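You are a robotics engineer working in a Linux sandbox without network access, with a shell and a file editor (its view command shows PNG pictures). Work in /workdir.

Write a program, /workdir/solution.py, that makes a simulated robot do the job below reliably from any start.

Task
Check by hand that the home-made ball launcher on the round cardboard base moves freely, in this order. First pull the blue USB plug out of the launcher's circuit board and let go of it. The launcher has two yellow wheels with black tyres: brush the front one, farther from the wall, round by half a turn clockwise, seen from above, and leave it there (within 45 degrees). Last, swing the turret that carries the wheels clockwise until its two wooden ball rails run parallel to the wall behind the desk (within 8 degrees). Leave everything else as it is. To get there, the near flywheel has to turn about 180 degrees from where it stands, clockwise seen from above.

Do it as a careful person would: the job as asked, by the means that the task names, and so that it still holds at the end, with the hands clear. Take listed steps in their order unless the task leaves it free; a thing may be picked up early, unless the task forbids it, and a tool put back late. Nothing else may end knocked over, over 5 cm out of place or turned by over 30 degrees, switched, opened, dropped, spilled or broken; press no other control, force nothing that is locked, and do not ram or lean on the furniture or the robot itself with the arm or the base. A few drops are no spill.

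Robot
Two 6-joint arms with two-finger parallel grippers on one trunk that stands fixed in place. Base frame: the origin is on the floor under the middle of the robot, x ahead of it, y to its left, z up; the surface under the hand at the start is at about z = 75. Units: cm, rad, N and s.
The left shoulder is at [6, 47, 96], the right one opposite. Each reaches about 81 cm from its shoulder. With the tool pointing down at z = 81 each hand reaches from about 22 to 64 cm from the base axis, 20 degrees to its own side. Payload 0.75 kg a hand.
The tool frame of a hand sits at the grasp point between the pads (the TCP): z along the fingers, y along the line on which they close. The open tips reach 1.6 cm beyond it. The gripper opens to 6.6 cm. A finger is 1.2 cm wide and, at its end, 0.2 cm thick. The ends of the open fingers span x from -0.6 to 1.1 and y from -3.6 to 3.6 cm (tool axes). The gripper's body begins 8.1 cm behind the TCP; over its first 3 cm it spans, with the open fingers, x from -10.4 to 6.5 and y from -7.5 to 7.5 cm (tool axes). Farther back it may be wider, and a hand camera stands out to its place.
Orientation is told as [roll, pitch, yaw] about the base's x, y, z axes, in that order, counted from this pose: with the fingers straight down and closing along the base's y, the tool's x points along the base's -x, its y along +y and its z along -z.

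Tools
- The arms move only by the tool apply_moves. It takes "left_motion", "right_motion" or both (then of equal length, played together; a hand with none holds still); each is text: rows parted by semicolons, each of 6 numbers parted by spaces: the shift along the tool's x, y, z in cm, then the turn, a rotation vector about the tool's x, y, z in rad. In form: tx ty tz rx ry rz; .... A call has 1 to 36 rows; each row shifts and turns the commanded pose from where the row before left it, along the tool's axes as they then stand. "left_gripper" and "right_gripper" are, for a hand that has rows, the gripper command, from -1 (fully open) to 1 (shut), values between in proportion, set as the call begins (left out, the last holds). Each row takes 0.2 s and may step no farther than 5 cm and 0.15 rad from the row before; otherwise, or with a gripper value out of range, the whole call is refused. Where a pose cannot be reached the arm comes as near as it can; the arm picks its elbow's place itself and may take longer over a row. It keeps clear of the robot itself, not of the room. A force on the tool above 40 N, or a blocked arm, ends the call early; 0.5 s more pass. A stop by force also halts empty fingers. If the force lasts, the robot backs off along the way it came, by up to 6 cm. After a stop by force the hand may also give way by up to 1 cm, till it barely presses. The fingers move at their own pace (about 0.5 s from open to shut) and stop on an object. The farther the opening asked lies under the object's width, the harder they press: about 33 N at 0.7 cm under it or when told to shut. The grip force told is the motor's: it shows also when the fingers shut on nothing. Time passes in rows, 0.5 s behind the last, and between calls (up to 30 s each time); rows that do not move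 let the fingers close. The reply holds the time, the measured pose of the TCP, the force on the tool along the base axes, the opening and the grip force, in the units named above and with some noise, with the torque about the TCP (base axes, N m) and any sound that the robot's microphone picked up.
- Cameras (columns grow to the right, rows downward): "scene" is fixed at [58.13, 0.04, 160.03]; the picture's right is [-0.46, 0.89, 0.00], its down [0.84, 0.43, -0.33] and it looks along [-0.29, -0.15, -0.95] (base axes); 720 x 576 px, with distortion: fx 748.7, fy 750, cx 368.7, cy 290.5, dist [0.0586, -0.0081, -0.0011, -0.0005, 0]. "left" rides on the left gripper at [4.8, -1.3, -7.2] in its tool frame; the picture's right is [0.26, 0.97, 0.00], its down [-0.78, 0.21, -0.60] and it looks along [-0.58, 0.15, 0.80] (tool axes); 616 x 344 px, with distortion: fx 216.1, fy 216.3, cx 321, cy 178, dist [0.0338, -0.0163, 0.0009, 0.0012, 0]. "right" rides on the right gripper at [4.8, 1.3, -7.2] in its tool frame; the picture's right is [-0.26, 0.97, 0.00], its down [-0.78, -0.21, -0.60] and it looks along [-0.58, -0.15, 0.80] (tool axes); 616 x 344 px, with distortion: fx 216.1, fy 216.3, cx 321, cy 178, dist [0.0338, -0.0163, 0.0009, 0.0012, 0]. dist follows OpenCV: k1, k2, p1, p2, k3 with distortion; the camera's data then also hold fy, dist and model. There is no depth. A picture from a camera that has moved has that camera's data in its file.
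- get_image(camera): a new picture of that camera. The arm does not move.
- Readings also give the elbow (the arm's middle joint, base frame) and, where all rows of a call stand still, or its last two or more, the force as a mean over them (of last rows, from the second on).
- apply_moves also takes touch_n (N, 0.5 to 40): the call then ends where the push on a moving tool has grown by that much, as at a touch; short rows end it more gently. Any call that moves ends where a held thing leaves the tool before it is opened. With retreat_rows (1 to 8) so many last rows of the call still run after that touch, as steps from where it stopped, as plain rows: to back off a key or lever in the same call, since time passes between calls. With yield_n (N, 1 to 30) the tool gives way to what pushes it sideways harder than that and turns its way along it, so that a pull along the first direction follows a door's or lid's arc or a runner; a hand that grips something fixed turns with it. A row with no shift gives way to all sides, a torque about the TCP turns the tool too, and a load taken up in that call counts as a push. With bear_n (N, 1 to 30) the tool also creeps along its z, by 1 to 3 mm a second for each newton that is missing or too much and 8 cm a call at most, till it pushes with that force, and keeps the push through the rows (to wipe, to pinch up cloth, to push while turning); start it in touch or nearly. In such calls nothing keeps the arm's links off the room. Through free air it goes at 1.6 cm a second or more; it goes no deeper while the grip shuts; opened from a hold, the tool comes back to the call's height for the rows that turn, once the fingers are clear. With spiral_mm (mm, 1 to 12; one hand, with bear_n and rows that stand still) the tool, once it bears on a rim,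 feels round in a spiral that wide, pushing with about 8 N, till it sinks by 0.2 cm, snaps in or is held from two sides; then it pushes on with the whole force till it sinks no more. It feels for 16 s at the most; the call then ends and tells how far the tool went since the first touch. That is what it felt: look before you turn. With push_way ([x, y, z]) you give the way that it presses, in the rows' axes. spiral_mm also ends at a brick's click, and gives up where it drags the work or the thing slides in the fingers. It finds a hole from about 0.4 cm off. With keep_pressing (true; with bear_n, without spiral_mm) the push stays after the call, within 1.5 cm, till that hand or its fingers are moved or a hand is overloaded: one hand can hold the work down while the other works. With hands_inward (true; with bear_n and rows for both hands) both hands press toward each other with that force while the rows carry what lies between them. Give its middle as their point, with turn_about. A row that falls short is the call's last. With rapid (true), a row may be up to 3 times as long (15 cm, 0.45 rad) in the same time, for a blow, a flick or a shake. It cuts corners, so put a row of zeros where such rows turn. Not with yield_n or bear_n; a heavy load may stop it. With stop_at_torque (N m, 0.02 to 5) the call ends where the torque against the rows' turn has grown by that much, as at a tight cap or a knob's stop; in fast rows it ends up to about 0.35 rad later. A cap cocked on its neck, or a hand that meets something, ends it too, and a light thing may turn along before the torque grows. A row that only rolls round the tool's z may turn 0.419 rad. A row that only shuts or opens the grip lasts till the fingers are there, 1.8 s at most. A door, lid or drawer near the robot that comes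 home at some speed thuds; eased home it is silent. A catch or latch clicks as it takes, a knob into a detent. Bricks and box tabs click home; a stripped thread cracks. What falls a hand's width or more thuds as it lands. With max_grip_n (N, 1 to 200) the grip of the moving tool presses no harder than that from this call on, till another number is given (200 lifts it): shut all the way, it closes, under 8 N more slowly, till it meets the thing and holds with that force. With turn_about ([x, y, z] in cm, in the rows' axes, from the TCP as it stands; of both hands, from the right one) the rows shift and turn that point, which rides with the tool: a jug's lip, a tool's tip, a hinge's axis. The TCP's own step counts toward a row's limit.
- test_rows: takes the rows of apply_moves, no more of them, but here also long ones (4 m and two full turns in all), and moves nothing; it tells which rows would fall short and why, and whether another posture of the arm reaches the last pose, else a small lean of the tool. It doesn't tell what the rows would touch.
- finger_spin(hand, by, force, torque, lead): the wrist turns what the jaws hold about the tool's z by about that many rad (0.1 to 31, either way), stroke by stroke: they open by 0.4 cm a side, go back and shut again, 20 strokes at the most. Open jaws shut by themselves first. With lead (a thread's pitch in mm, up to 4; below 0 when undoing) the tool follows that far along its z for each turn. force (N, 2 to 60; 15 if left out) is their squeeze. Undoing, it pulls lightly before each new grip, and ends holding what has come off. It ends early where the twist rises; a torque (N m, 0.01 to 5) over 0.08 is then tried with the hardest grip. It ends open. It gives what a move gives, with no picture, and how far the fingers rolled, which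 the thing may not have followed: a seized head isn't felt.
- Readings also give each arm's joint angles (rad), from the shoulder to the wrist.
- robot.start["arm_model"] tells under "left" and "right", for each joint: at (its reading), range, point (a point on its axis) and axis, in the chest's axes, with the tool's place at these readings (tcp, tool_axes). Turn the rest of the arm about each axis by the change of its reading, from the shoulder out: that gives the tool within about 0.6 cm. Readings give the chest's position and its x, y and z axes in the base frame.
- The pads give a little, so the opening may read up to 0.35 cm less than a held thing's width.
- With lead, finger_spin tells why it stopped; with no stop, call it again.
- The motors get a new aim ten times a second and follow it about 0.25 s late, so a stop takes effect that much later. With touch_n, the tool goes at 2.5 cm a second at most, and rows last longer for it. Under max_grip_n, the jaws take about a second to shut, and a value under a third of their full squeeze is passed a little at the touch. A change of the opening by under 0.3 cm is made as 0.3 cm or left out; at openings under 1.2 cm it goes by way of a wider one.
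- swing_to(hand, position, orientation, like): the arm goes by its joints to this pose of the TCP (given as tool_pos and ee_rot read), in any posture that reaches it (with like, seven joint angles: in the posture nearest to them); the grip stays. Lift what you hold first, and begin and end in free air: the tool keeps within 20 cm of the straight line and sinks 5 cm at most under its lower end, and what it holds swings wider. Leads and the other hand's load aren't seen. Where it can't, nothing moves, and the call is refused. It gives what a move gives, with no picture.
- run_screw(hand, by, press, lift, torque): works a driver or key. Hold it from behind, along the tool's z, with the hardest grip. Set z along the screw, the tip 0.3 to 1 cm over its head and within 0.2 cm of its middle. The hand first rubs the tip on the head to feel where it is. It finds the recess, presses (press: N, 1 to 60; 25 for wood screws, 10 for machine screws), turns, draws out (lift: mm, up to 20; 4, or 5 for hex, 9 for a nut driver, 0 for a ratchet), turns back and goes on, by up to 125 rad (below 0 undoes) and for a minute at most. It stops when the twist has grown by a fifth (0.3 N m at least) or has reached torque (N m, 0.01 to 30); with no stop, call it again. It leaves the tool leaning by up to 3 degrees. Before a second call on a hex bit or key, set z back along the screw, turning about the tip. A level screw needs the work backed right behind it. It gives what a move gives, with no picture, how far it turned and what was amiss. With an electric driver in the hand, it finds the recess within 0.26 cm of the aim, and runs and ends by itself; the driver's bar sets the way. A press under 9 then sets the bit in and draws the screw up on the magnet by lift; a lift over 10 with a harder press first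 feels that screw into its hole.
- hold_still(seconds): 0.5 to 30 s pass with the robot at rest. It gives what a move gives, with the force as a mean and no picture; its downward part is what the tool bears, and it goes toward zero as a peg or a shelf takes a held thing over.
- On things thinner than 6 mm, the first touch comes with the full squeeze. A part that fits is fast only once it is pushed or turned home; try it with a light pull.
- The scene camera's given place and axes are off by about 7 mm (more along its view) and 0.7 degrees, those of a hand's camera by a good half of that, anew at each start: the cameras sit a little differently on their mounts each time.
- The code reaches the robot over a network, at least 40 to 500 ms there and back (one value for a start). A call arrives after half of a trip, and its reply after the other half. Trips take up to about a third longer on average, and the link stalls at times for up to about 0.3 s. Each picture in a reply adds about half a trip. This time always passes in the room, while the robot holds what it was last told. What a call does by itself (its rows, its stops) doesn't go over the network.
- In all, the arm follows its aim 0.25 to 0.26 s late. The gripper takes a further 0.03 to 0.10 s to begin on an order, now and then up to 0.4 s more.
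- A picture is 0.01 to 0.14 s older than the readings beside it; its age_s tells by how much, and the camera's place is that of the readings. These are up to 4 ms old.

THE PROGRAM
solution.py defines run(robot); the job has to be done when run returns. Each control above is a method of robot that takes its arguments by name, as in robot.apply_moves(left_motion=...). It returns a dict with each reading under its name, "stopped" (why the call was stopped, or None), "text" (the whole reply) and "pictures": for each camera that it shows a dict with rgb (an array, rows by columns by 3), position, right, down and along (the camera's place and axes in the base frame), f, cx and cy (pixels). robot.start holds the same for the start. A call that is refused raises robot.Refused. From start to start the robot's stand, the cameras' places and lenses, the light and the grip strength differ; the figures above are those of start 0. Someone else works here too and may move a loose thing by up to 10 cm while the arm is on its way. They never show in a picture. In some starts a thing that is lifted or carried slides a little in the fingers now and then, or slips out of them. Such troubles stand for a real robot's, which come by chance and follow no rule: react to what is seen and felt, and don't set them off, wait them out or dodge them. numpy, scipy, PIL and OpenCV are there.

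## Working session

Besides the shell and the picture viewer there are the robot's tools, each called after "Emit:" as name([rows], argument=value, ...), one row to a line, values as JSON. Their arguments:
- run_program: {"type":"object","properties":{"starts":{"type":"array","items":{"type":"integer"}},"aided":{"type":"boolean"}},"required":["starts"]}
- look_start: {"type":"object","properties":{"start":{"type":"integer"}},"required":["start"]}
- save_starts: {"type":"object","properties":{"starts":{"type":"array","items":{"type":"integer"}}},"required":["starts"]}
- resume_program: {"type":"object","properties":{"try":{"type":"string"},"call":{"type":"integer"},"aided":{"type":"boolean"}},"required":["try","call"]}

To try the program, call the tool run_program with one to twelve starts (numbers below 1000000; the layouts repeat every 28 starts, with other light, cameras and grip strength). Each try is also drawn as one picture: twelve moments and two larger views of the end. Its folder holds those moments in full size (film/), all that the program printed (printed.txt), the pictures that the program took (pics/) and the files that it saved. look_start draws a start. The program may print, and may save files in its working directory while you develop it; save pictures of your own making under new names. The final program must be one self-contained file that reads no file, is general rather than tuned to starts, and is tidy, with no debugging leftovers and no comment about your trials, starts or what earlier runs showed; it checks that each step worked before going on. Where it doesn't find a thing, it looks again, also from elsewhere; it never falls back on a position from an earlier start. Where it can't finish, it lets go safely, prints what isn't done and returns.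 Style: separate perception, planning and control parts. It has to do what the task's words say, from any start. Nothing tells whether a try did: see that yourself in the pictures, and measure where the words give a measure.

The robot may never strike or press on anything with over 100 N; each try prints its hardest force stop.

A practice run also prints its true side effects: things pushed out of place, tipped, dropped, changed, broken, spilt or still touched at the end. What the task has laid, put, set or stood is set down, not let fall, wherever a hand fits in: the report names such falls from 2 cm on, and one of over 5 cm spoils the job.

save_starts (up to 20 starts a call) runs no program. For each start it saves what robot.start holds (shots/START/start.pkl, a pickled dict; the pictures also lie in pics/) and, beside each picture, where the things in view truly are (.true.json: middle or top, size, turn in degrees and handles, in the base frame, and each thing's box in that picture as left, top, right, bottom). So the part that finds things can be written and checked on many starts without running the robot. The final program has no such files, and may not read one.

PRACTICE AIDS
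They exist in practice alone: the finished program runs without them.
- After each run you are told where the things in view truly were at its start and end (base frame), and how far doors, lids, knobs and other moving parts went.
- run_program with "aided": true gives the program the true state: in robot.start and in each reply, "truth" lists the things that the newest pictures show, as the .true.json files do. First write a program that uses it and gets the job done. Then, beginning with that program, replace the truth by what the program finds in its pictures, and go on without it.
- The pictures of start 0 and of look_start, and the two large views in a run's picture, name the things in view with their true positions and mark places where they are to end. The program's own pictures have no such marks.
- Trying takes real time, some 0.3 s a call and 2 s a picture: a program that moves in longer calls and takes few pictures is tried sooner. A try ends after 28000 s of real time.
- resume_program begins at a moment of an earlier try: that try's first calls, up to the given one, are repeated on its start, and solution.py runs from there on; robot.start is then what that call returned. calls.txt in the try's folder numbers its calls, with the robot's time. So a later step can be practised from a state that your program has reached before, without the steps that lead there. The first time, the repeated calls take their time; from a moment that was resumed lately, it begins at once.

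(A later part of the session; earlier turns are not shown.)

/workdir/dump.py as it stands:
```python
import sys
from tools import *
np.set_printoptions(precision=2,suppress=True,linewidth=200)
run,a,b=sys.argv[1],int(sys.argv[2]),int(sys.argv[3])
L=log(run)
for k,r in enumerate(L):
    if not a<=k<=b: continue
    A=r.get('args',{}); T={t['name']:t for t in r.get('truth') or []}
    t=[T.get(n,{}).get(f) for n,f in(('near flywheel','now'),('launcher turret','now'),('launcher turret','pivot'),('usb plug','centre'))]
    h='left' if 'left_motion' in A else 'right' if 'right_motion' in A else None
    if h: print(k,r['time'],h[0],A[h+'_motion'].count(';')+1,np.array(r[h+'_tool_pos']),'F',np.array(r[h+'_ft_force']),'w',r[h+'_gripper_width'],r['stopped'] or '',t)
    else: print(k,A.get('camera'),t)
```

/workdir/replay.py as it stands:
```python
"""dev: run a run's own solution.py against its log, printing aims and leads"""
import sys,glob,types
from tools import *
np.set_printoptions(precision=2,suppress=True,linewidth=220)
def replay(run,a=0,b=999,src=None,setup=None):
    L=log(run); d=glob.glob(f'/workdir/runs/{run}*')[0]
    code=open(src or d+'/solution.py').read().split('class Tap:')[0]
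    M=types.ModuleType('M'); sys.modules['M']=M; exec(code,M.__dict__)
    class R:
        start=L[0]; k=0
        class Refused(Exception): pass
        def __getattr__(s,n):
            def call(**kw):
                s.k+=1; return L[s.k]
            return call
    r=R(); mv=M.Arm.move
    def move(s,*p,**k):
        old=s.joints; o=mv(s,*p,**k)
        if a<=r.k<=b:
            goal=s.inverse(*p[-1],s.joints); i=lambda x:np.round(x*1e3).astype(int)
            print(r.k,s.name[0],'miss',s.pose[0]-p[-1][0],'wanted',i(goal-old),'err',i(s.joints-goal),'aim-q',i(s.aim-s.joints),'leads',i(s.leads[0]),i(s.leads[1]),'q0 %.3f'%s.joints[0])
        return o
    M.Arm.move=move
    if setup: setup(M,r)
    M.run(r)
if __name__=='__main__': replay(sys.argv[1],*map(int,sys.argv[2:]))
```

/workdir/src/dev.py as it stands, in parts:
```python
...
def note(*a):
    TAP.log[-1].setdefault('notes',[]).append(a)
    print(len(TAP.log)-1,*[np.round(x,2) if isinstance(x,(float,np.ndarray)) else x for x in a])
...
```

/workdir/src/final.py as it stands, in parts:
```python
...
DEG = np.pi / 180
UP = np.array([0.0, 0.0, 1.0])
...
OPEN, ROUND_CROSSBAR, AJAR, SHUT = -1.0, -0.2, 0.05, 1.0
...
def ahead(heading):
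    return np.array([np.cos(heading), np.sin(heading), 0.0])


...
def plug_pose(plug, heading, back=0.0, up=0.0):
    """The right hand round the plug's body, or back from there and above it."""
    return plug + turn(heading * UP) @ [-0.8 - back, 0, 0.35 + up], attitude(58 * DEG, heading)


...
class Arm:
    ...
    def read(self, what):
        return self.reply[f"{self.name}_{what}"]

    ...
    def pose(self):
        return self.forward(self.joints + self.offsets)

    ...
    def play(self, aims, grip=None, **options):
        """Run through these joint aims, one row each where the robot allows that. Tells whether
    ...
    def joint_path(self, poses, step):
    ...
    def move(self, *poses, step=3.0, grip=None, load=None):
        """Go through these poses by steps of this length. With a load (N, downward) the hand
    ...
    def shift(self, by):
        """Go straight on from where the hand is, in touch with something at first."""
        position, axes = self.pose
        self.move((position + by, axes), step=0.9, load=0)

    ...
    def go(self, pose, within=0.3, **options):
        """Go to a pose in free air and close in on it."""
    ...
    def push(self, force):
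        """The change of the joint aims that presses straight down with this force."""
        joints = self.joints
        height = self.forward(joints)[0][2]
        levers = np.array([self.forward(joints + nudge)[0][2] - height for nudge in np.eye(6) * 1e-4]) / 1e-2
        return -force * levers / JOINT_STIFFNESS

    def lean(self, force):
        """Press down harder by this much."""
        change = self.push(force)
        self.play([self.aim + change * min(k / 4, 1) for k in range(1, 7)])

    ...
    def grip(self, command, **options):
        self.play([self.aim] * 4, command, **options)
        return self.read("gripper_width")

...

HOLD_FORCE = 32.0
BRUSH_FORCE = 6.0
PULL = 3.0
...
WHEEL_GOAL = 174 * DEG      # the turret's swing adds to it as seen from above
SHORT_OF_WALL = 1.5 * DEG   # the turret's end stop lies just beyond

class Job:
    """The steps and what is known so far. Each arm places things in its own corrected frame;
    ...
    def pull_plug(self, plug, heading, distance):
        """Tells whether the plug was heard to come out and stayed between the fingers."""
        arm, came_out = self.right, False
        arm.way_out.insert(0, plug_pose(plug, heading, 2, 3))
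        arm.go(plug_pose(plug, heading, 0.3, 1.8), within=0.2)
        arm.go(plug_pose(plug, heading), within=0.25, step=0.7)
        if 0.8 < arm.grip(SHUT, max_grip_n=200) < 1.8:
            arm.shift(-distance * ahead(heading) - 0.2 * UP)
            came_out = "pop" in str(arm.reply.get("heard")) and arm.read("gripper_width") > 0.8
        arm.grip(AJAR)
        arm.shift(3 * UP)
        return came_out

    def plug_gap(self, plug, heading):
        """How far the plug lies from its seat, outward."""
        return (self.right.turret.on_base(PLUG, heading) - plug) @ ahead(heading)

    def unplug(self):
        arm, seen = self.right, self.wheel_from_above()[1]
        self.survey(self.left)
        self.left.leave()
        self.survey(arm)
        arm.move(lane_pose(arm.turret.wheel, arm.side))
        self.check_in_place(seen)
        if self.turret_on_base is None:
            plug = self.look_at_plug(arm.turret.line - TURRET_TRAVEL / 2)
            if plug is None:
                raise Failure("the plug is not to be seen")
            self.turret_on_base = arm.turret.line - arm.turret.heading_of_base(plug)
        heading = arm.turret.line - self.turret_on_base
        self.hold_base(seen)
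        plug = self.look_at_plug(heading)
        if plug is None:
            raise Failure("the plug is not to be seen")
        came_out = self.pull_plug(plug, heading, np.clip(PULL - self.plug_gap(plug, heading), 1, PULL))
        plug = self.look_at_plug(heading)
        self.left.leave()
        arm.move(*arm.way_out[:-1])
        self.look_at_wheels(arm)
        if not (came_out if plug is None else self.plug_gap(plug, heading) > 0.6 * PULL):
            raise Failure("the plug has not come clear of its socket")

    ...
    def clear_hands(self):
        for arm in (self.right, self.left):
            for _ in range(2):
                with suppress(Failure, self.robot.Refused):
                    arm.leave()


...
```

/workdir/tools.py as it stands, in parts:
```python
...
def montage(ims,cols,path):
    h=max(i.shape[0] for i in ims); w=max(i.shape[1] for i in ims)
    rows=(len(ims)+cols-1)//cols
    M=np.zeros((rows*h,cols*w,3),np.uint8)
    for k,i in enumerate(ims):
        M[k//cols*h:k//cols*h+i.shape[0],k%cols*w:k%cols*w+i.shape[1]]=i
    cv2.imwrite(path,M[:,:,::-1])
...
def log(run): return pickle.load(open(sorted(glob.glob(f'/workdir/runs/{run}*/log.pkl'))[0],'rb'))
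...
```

```bash
cd /workdir; python dump.py 023_start4 36 50 | cut -c1-200; python dump.py 023_start4 96 102 | cut -c1-200; python dump.py 023_start5 44 50 | cut -c1-200;python dump.py 023_start5 94 99 | cut -c1-200; python replay.py 023_start4 44 50 | cut -c1-200; python chk.py 023_start4 4 | sed -n 8,16p | cut -c1-200
```

```text
36 63.0 l 8 [49.9   9.61 77.08] F [-10.1  10.4   8.7] w 0.0  [-0.0, 20.0, [59.6, 2.9, 84.8], [50.3, -5.9, 76.7]]
37 64.8 l 6 [49.85  9.7  76.47] F [-2.8  4.9 15.1] w 0.0  [-0.0, 20.0, [59.6, 2.9, 84.8], [50.3, -5.9, 76.7]]
38 66.6 l 6 [49.9   9.74 76.43] F [-0.6 -0.1 23. ] w 0.0  [-0.0, 20.0, [59.6, 2.9, 84.8], [50.3, -5.9, 76.7]]
39 68.4 l 6 [49.91  9.89 76.42] F [ 2.9 -3.3 29.4] w 0.0  [-0.0, 20.0, [59.6, 2.9, 84.8], [50.3, -5.9, 76.7]]
40 70.2 l 6 [49.91  9.91 76.41] F [-0.6  0.2 33.1] w 0.0  [-0.0, 20.0, [59.6, 2.9, 84.8], [50.3, -5.9, 76.7]]
41 71.8 r 5 [43.1  -5.69 83.9 ] F [ 5.3  6.8 -8. ] w 3.1  [-0.0, 20.0, [59.6, 2.9, 84.8], [50.3, -5.9, 76.7]]
42 right [-0.0, 20.0, [59.6, 2.9, 84.8], [50.3, -5.9, 76.7]]
43 73.5 r 5 [45.79 -5.69 81.27] F [ -8.  -11.8   6.7] w 3.1  [-0.0, 20.0, [59.6, 2.9, 84.8], [50.3, -5.9, 76.7]]
44 right [-0.0, 20.0, [59.6, 2.9, 84.8], [50.3, -5.9, 76.7]]
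45 75.0 r 4 [49.09 -5.63 78.98] F [ -8.9 -12.3   6.2] w 3.1  [-0.0, 20.0, [59.6, 2.9, 84.8], [50.3, -5.9, 76.7]]
46 76.2 r 3 [49.46 -5.82 77.25] F [ -9.1 -11.5   7.5] w 3.1  [-0.0, 20.0, [59.6, 2.9, 84.8], [50.3, -5.9, 76.7]]
47 78.0 r 4 [49.51 -5.71 77.21] F [ -9.  -12.1   7.6] w 1.24  [-0.0, 20.0, [59.6, 2.9, 84.8], [50.3, -5.9, 76.7]]
48 79.6 r 5 [47.51 -5.93 77.24] F [ 18.8  16.4 -12.1] w 1.24  [0.0, 19.6, [58.5, 2.0, 84.8], [48.3, -6.1, 76.7]]
49 82.4 r 4 [47.5  -5.9  77.27] F [ 3.5  6.2 -1.9] w 3.13  [0.0, 19.6, [58.5, 2.0, 84.8], [48.3, -6.1, 76.7]]
50 84.0 r 5 [47.46 -6.06 80.05] F [  8.5  14.  -10.7] w 3.13  [0.0, 19.6, [58.5, 2.0, 84.8], [48.3, -6.1, 76.7]]
96 149.0 r 5 [47.04 -5.83 79.1 ] F [ -8.8 -13.2   6.4] w 3.1  [0.0, 19.6, [58.5, 2.0, 84.8], [48.3, -6.1, 76.7]]
97 150.2 r 3 [47.02 -5.87 78.91] F [ -6.  -11.    5.1] w 3.1  [0.0, 19.6, [58.5, 2.0, 84.8], [48.3, -6.1, 76.7]]
98 151.3 r 3 [47.31 -5.98 77.25] F [-10.3 -12.5   8.4] w 3.1  [0.0, 19.6, [58.5, 2.0, 84.8], [48.3, -6.1, 76.7]]
99 153.1 r 4 [47.25 -5.66 77.2 ] F [-3.3 -3.3  5.7] w 1.24  [0.0, 19.6, [58.5, 2.0, 84.8], [48.3, -5.9, 76.7]]
100 154.5 r 4 [45.05 -5.54 77.05] F [ 9.4 13.1 -8.5] w 1.24  [0.0, 19.7, [58.3, 1.8, 84.8], [46.1, -5.8, 76.6]]
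101 157.4 r 4 [45.   -5.56 77.03] F [0.2 3.  0.8] w 3.13  [0.0, 19.6, [58.3, 1.8, 84.8], [45.7, -5.9, 76.3]]
102 158.8 r 4 [44.89 -5.62 79.56] F [ 7.2 13.9 -9.7] w 3.13  [0.0, 19.6, [58.3, 1.8, 84.8], [45.6, -6.0, 76.2]]
44 right [-0.0, 20.0, [59.6, 7.9, 84.8], [50.3, -0.9, 76.7]]
45 74.4 r 4 [49.35 -1.68 78.51] F [-11.8 -16.6   7.6] w 3.11  [-0.0, 20.0, [59.6, 7.9, 84.8], [50.3, -0.9, 76.7]]
46 75.6 r 3 [49.78 -1.69 76.81] F [-11.8 -17.2   9.1] w 3.08  [-0.0, 20.0, [59.6, 7.9, 84.8], [50.3, -0.9, 76.7]]
47 77.4 r 4 [49.82 -1.7  76.77] F [-10.2 -17.8   8.1] w 1.23  [-0.0, 20.0, [59.6, 7.9, 84.8], [50.3, -0.9, 76.7]]
48 79.0 r 5 [47.74 -1.9  76.76] F [ 19.5  21.6 -13.7] w 1.23  [0.1, 20.0, [58.6, 7.1, 84.8], [48.3, -1.0, 76.7]]
49 81.5 r 4 [47.76 -1.91 76.78] F [-1.5 -2.7  0.1] w 3.11  [0.1, 20.0, [58.6, 7.1, 84.8], [48.3, -1.0, 76.7]]
50 83.1 r 5 [47.74 -1.76 79.67] F [ 11.2  17.9 -11.4] w 3.15  [0.1, 20.0, [58.6, 7.1, 84.8], [48.3, -1.0, 76.7]]
94 145.6 r 5 [47.18 -1.79 78.57] F [-10.3 -18.2   8. ] w 3.11  [0.1, 20.0, [58.6, 7.1, 84.8], [48.3, -1.0, 76.7]]
95 147.0 r 4 [47.54 -1.78 76.84] F [-11.1 -18.    7.8] w 3.11  [0.1, 20.0, [58.6, 7.1, 84.8], [48.3, -1.0, 76.7]]
96 148.6 r 4 [47.56 -1.67 76.85] F [-10.3 -14.    8.3] w 1.23  [0.1, 20.0, [58.6, 7.1, 84.8], [48.3, -0.9, 76.7]]
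97 150.0 r 4 [45.23 -1.43 76.52] F [  9.9  18.3 -11.7] w 1.23  [0.1, 20.0, [58.6, 7.1, 84.8], [45.9, -0.7, 76.4]]
98 152.0 r 4 [45.2  -1.48 76.55] F [-0.6 -1.5  2. ] w 3.15  [0.1, 20.0, [58.6, 7.1, 84.8], [45.5, -0.6, 76.2]]
99 153.6 r 5 [45.16 -1.45 79.21] F [ 10.1  19.3 -10.4] w 3.15  [0.1, 20.0, [58.6, 7.1, 84.8], [45.5, -0.7, 76.2]]
45 r miss [-0.06  0.12  0.03] wanted [ -61   96 -112  -16  -41  -35] err [ 2  0 -3  7 -1 -4] aim-q [-3  9 -9 -3 -9 -2] leads [ -3 -27  -9  -3  -9  -2] [ 3  9  5 12  2  3] q0 1.011
46 r miss [ 0.06 -0.05  0.15] wanted [ -7  48 -22 -32  -4  35] err [-2 -5  4 -1 -4  0] aim-q [ -1  14 -12  -2  -5   3] leads [ -1 -25 -12  -2  -5  -2] [ 4 14  3 12  4  3] q0 1.002
48 r miss [ 0.78 -0.24  0.09] wanted [ 51 -29  78 -11  32  70] err [-15   5 -14  -1  -3 -21] aim-q [ 19 -30  17  -1   7  23] leads [ -1 -25 -12  -2  -5  -2] [ 4 14  3 12  4  3] q0 1.038
50 r miss [-0.03 -0.15 -0.26] wanted [  0 -73  24  44   4 -66] err [ 0  5 -3 10  5 -4] aim-q [  4 -30   6   2  -1   2] leads [ -1 -25 -12  -2  -5  -2] [ 4 14  3 12  4  3] q0 1.038
Could not pull the USB plug: the plug has not come clear of its socket.
Done: the plug is out, the wheel has turned by 172 degrees and the rails lie 3 degrees off the wall's line.
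24 right n 242 read [49.33 -2.99 97.61] true tcp [49.19 -3.19 97.8 ] tip [50.01 -2.96 96.78] z [ 0.84  0.23 -0.49] y [ 0.26 -0.96 -0.01]
28 right n 133 read [44.05 -7.2  84.38] true tcp [44.01 -7.57 84.57] tip [44.81 -7.49 83.51] z [ 0.85  0.08 -0.53] y [ 0.08 -1.   -0.01]
30 right n 96 read [46.07 -6.14 81.03] true tcp [45.99 -6.51 81.21] tip [46.8  -6.44 80.15] z [ 0.84  0.07 -0.53] y [ 0.08 -1.   -0.  ]
42 right n 139 read [43.1  -5.69 83.9 ] true tcp [43.08 -6.06 84.18] tip [43.88 -6.07 83.11] z [ 0.85 -0.   -0.53] y [-0. -1. -0.]
44 right n 95 read [45.79 -5.69 81.27] true tcp [45.72 -6.07 81.51] tip [46.53 -6.07 80.45] z [ 0.85 -0.01 -0.53] y [-0.02 -1.   -0.01]
52 right n 48 read [43.07 -5.7  83.87] true tcp [42.96 -6.07 84.  ] tip [43.77 -6.08 82.94] z [ 0.85 -0.02 -0.53] y [-0.02 -1.   -0.  ]
54 right n 28 read [44.03 -5.79 81.13] true tcp [43.87 -6.27 81.4 ] tip [44.69 -6.27 80.34] z [ 0.85 -0.   -0.52] y [-0.   -1.   -0.01]
59 right n 102 read [49.2  -3.01 97.26] true tcp [49.06 -3.2  97.34] tip [49.89 -2.98 96.31] z [ 0.84  0.23 -0.49] y [ 0.26 -0.97 -0.  ]
64 left n 45 read [40.43  7.49 99.57] true tcp [ 41.78   6.66 100.17] tip [42.83  6.55 99.37] z [ 0.95 -0.09 -0.29] y [-0.08 -1.    0.01]
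```

```bash
cd /workdir; python - <<'E'
from tools import *
L=log('023_start4')
ks=[k for k,r in enumerate(L) if r.get('pictures') and 25<k<60]
print([(k,list(L[k]['pictures'])) for k in ks])
ims=[np.array(L[k]['pictures']['right']['rgb']) for k in ks if 'right' in L[k]['pictures']]
montage([cv2.resize(i,None,fx=1.3,fy=1.3,interpolation=cv2.INTER_CUBIC) for i in ims[:6]],2,'v/a.png')
i=np.array(L[0]['pictures']['scene']['rgb'])[200:560,330:720]
cv2.imwrite('v/b.png',cv2.resize(i,None,fx=3,fy=3,interpolation=cv2.INTER_CUBIC)[:,:,::-1])
E
```

```text
[(26, ['scene']), (28, ['right']), (30, ['right']), (35, ['scene']), (42, ['right']), (44, ['right']), (52, ['right']), (54, ['right']), (59, ['right'])]
```

View /workdir/v/a.png

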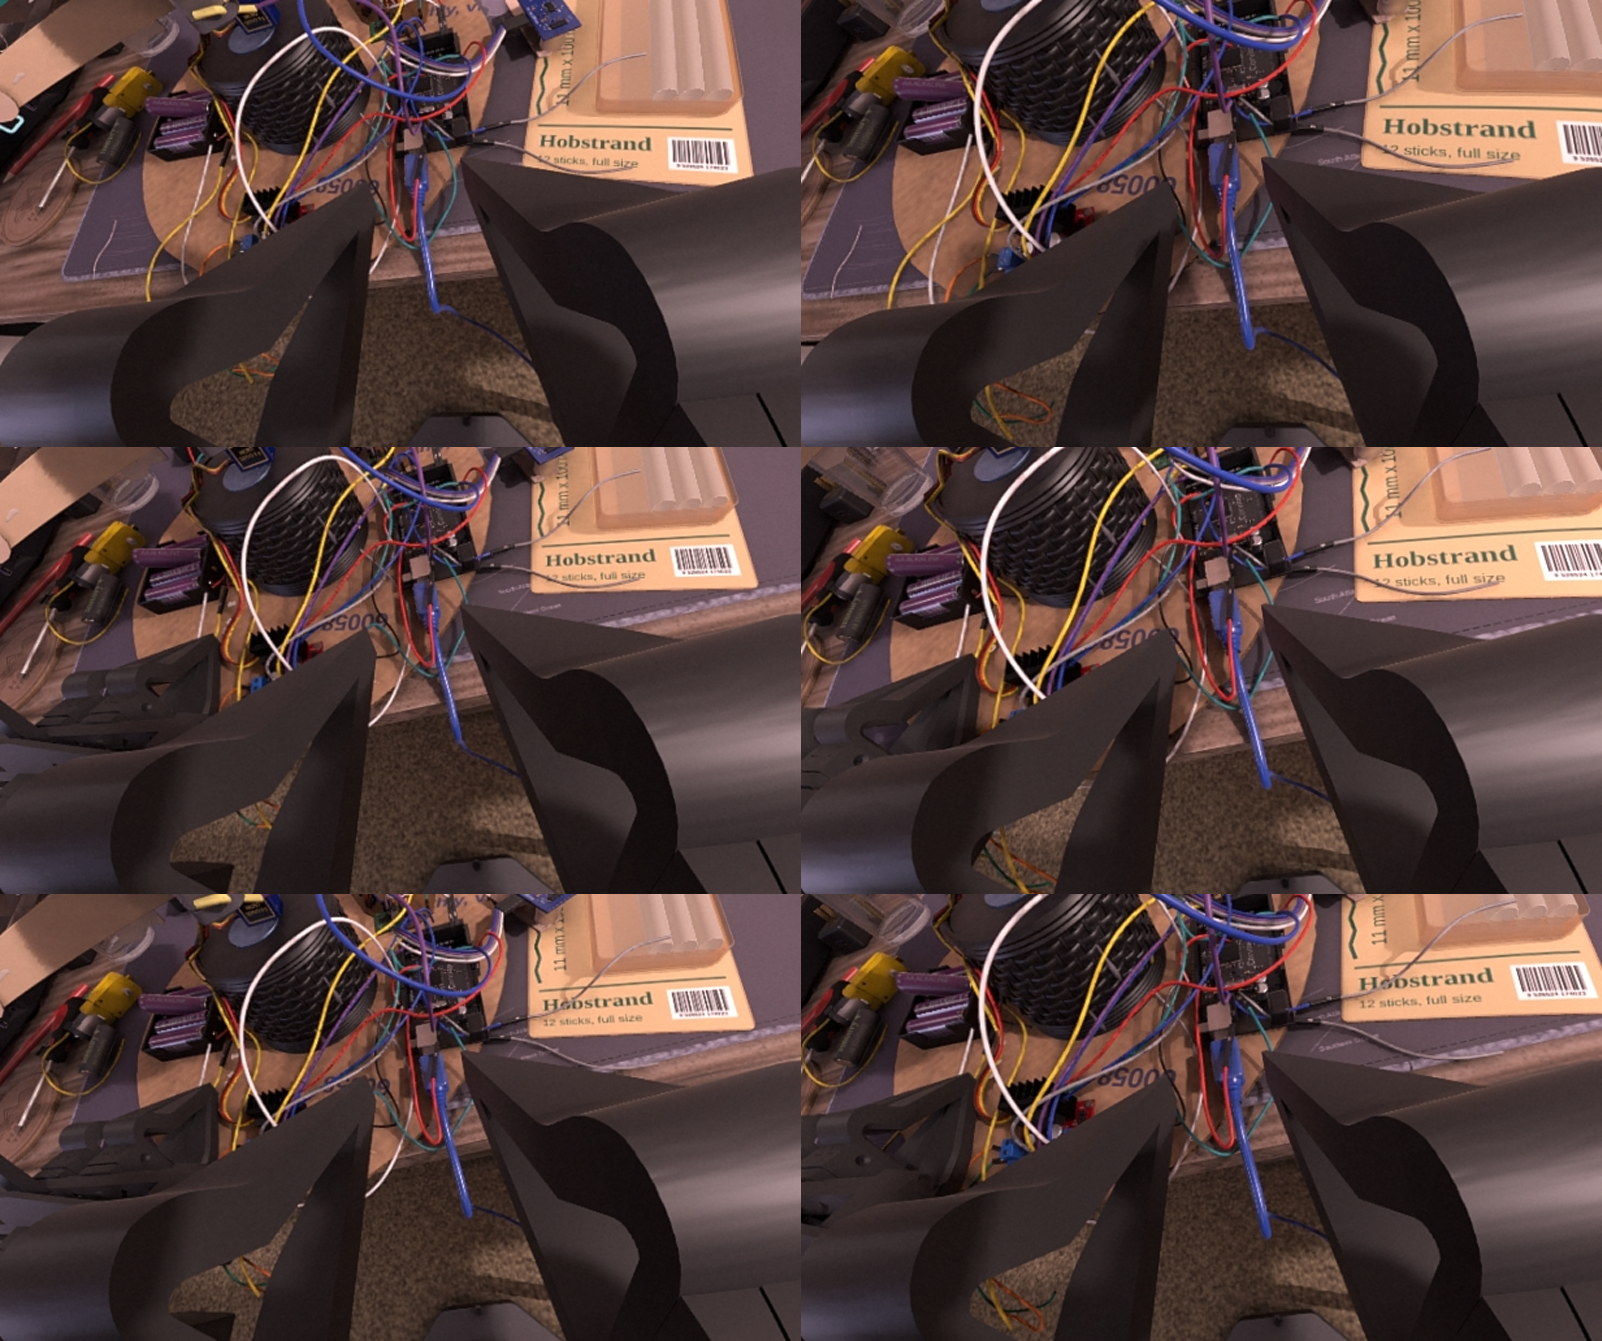

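View /workdir/v/b.png

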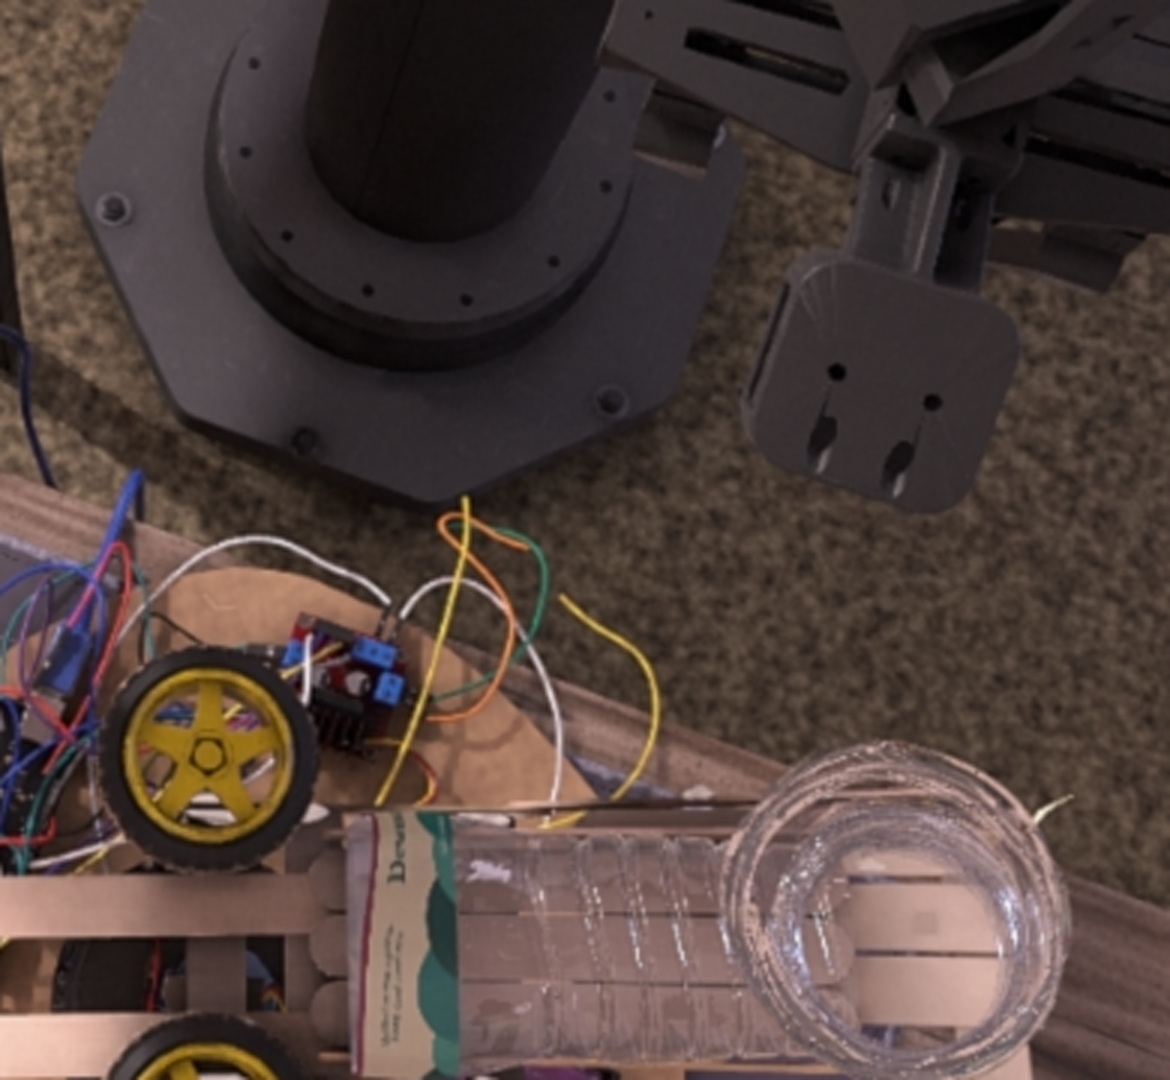

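```bash
cd /workdir; cat > src/exp1.py <<'E'

class Stop(Exception): pass
HOLD_FORCE=22.0
LOAD=8
def pull_plug(self, plug, heading, distance):
    arm=self.right
    arm.way_out.insert(0, plug_pose(plug, heading, 2, 3))
    arm.go(plug_pose(plug, heading, 0.3, 1.8), within=0.2)
    arm.go(plug_pose(plug, heading), within=0.25, step=0.7)
    arm.grip(SHUT, max_grip_n=200)
    def show():
        T={t['name']:t for t in arm.reply['truth']}
        note('step',arm.pose[0],arm.read('ft_force'),arm.read('gripper_width'),T['usb plug']['centre'],T['usb plug'].get('tilt'),T['launcher turret']['pivot'],T['launcher turret']['now'],self.left.read('ft_force'))
    show()
    position,axes=arm.pose
    arm.lean(LOAD); show()
    a0=arm.aim; q0=arm.joints; push=arm.push(LOAD)
    path=arm.joint_path([(position-3.2*ahead(heading),axes)],0.35)
    d=path[-1]-path[0]; lead=np.where(d>0,arm.leads[1],arm.leads[0])
    for q in path:
        arm.play([q+lead+push]*2); show()
    arm.grip(AJAR); arm.shift(3*UP); show()
    self.clear_hands()
    raise Stop
Job.pull_plug=pull_plug
_r2=run
def run(robot):
    try: _r2(robot)
    except Stop: pass
E
cat src/final.py src/dev.py src/exp1.py > solution.py
```

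```text
(no output)
```

Emit:
run_program(starts=[4], aided=true)

```text
start 4: the program ran to its end; ended at 105 s after 65 calls; force stops 0; side effects: none; picture: runs/024_start4/film.png
truly, at the start (base frame, cm): usb plug middle [50.3, -5.9, 76.7], turned -90.0 degrees; near flywheel middle [53.1, 0.1, 90.0], turned to -0.0 degrees (shut 0.0, open 360.0); launcher turret middle [54.3, 12.1, 97.4], turned to 20.0 degrees (shut 0.0, open 30.0); jumper wire middle [42.3, 7.7, 74.6]; jumper wire middle [42.0, 8.6, 74.1]; jumper wire middle [47.9, 6.5, 76.6]; jumper wire middle [47.5, 10.1, 75.9]; jumper wire middle [46.8, 12.7, 75.2]; jumper wire middle [52.9, -0.2, 81.0]; jumper wire middle [51.5, -5.7, 83.3]; jumper wire middle [52.0, -6.9, 83.2]; hot glue stick middle [56.8, -23.9, 76.3], turned -16.0 degrees; hot glue stick middle [57.1, -22.7, 76.3], turned -16.0 degrees; jumper wire middle [48.6, -1.9, 75.8]; far flywheel middle [63.0, 3.6, 90.2], turned to -0.0 degrees (shut 0.0, open 360.0); hot glue stick middle [57.4, -21.5, 76.3], turned -16.0 degrees
truly, at the end (base frame, cm): usb plug middle [47.2, -5.8, 76.3], turned -88.0 degrees; near flywheel middle [53.4, 0.4, 90.0], turned to -0.5 degrees (shut 0.0, open 360.0); launcher turret middle [54.5, 12.4, 97.4], turned to 20.5 degrees (shut 0.0, open 30.0); jumper wire middle [52.3, -6.6, 83.2]; jumper wire middle [51.7, -5.3, 83.3]; jumper wire middle [47.0, 13.2, 75.3]; jumper wire middle [47.8, 10.5, 75.9]; jumper wire middle [42.3, 6.7, 75.2]; jumper wire middle [42.2, 8.9, 74.0]; jumper wire middle [48.1, 7.1, 76.6]; jumper wire middle [50.5, -13.8, 75.5]; jumper wire middle [49.4, -5.1, 77.5]; jumper wire middle [48.6, -4.7, 76.3]; jumper wire middle [54.8, -15.7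, 76.3]; jumper wire middle [53.1, 0.2, 81.0]; AA battery middle [57.6, 14.2, 76.6], turned -92.0 degrees
truly, parts that move: near flywheel turns from 0 (shut) to 360 (open) degrees: -0 at the start, -0.5 to -0 on the way, -0.5 at the end; launcher turret turns from 0 (shut) to 30 (open) degrees: 20 at the start, 20 to 20.5 on the way, 20.5 at the end; far flywheel turns from 0 (shut) to 360 (open) degrees: -0 at the start, -0 to -0 on the way, -0 at the end
12 fit left [ 0.45 -0.07 -0.6 ] True [ 0.01  1.27  0.2  -0.49  1.08  1.57] [52.57  0.3  89.86] 20.19
14 fit left [ 0.45 -0.07 -0.6 ] True [ 0.01  1.38  0.25 -0.54  1.01  1.75] [52.59  0.25 89.66] 20.24
14 wall None
22 fit right [-0.35 -0.13  0.31] True [-0.01  0.26 -0.03  0.64 -0.58  0.17] [53.16  0.14 91.1 ] 20.11
24 fit right [-0.35 -0.13  0.31] True [-0.01  0.43 -0.07  0.59 -0.58  0.19] [53.21  0.17 90.95] 20.08
24 wall 0.11
32 plug [ -3.15  -5.82 -14.65] true [20.0, [59.6, 2.9, 84.8]] [50.3, -5.9, 76.7]
39 hold 21.42 [ -1.82  10.02 -15.41] [-0.8, 1.0, 21.8]
44 plug [ -3.19  -5.81 -14.65] true [20.0, [59.6, 2.9, 84.8]] [50.3, -5.9, 76.7]
47 grip 1.23 [49.15 -5.6  76.74] [-10.5, -15.6, 8.5]
47 step [49.15 -5.6  76.74] [-10.5, -15.6, 8.5] 1.23 [50.4, -5.8, 76.7] 90 [59.6, 2.9, 84.8] 20.0 [-0.8, 1.0, 21.8]
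48 step [49.27 -5.64 76.73] [-9.0, -9.0, 13.9] 1.23 [50.4, -5.8, 76.7] 91 [59.6, 2.9, 84.8] 20.0 [-0.8, 1.0, 21.8]
49 step [49.24 -5.69 76.67] [9.1, 10.6, 0.5] 1.23 [50.4, -5.8, 76.7] 91 [59.6, 2.9, 84.8] 20.0 [-0.8, 1.0, 21.8]
50 step [49.16 -5.63 76.67] [14.4, 16.1, 0.5] 1.23 [50.4, -5.8, 76.7] 91 [59.6, 2.9, 84.8] 20.0 [-0.8, 1.0, 21.8]
51 step [49.01 -5.71 76.69] [16.7, 17.6, 0.0] 1.23 [50.2, -5.8, 76.7] 91 [59.6, 2.9, 84.8] 20.0 [-0.8, 1.0, 21.8]
52 HEARD pop
52 step [48.5  -5.61 76.74] [7.6, 11.1, -0.8] 1.23 [49.7, -5.8, 76.7] 91 [59.6, 2.9, 84.8] 20.1 [-0.8, 1.0, 21.8]
53 step [48.18 -5.87 76.47] [11.5, 14.3, -0.2] 1.23 [49.3, -6.0, 76.5] 91 [59.6, 2.9, 84.8] 20.1 [-0.8, 1.0, 21.8]
54 step [47.87 -5.93 76.49] [11.8, 13.3, -0.5] 1.23 [49.0, -6.1, 76.5] 91 [59.6, 2.9, 84.8] 20.1 [-0.8, 1.0, 21.8]
55 step [47.63 -5.97 76.47] [12.7, 12.9, -0.4] 1.23 [48.8, -6.2, 76.4] 91 [59.6, 2.9, 84.8] 20.1 [-0.8, 1.0, 21.8]
56 step [47.36 -6.02 76.52] [11.2, 11.3, -1.0] 1.23 [48.5, -6.2, 76.5] 91 [59.6, 2.9, 84.8] 20.1 [-0.8, 1.0, 21.8]
57 step [47.1  -6.04 76.54] [11.8, 12.9, -0.5] 1.23 [48.2, -6.2, 76.5] 91 [59.6, 2.9, 84.8] 20.1 [-0.8, 1.0, 21.8]
58 step [46.66 -6.1  76.43] [10.9, 12.1, -0.4] 1.23 [47.8, -6.2, 76.5] 91 [59.6, 2.9, 84.8] 20.1 [-0.8, 1.0, 21.8]
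59 step [46.18 -6.04 76.27] [9.3, 10.4, -0.4] 1.23 [47.3, -6.2, 76.3] 91 [59.6, 2.9, 84.8] 20.1 [-0.8, 1.0, 21.8]
60 grip 3.08 [46.21 -6.25 76.21] [-3.0, -1.0, 1.7]
61 step [46.27 -6.16 78.95] [9.1, 12.8, -11.1] 3.13 [47.2, -5.8, 76.3] 107 [59.8, 3.3, 84.8] 20.5 [-0.8, 1.0, 21.8]
```

```bash
cd /workdir; python - <<'E'
s=open('src/final.py').read()
def rep(a,b,n=1):
    global s
    assert s.count(a)==n,(s.count(a),a)
    s=s.replace(a,b)
rep('''        """Tells whether the plug was heard to come out and stayed between the fingers."""
        arm, came_out = self.right, False
''','''        """Bear down a little while pulling, which keeps this side of the base from sliding.
        Tells whether the plug was heard to come out and stayed between the fingers."""
        arm, heard = self.right, ""
''')
rep('''            arm.shift(-distance * ahead(heading) - 0.2 * UP)
            came_out = "pop" in str(arm.reply.get("heard")) and arm.read("gripper_width") > 0.8
        arm.grip(AJAR)
''','''            position, axes = arm.pose
            for share, load in ((0.6, PULL_LOAD), (1.0, 0)):
                arm.move((position - share * distance * ahead(heading) - 0.1 * UP, axes), step=0.5, load=load)
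                heard += str(arm.reply.get("heard"))
        came_out = "pop" in heard and arm.read("gripper_width") > 0.8
        arm.grip(AJAR)
''')
rep('''HOLD_FORCE = 32.0
''','''HOLD_FORCE = 30.0
PULL_LOAD = 8.0
''')
rep('SHORT_OF_WALL = 1.5 * DEG ','SHORT_OF_WALL = 0.5 * DEG ')
rep('np.clip(PULL - self.plug_gap(plug, heading), 1, PULL)','np.clip(PULL - self.plug_gap(plug, heading), 1, PULL)')
open('src/final.py','w').write(s)
E
cat src/final.py src/dev.py > solution.py
```

```text
(no output)
```

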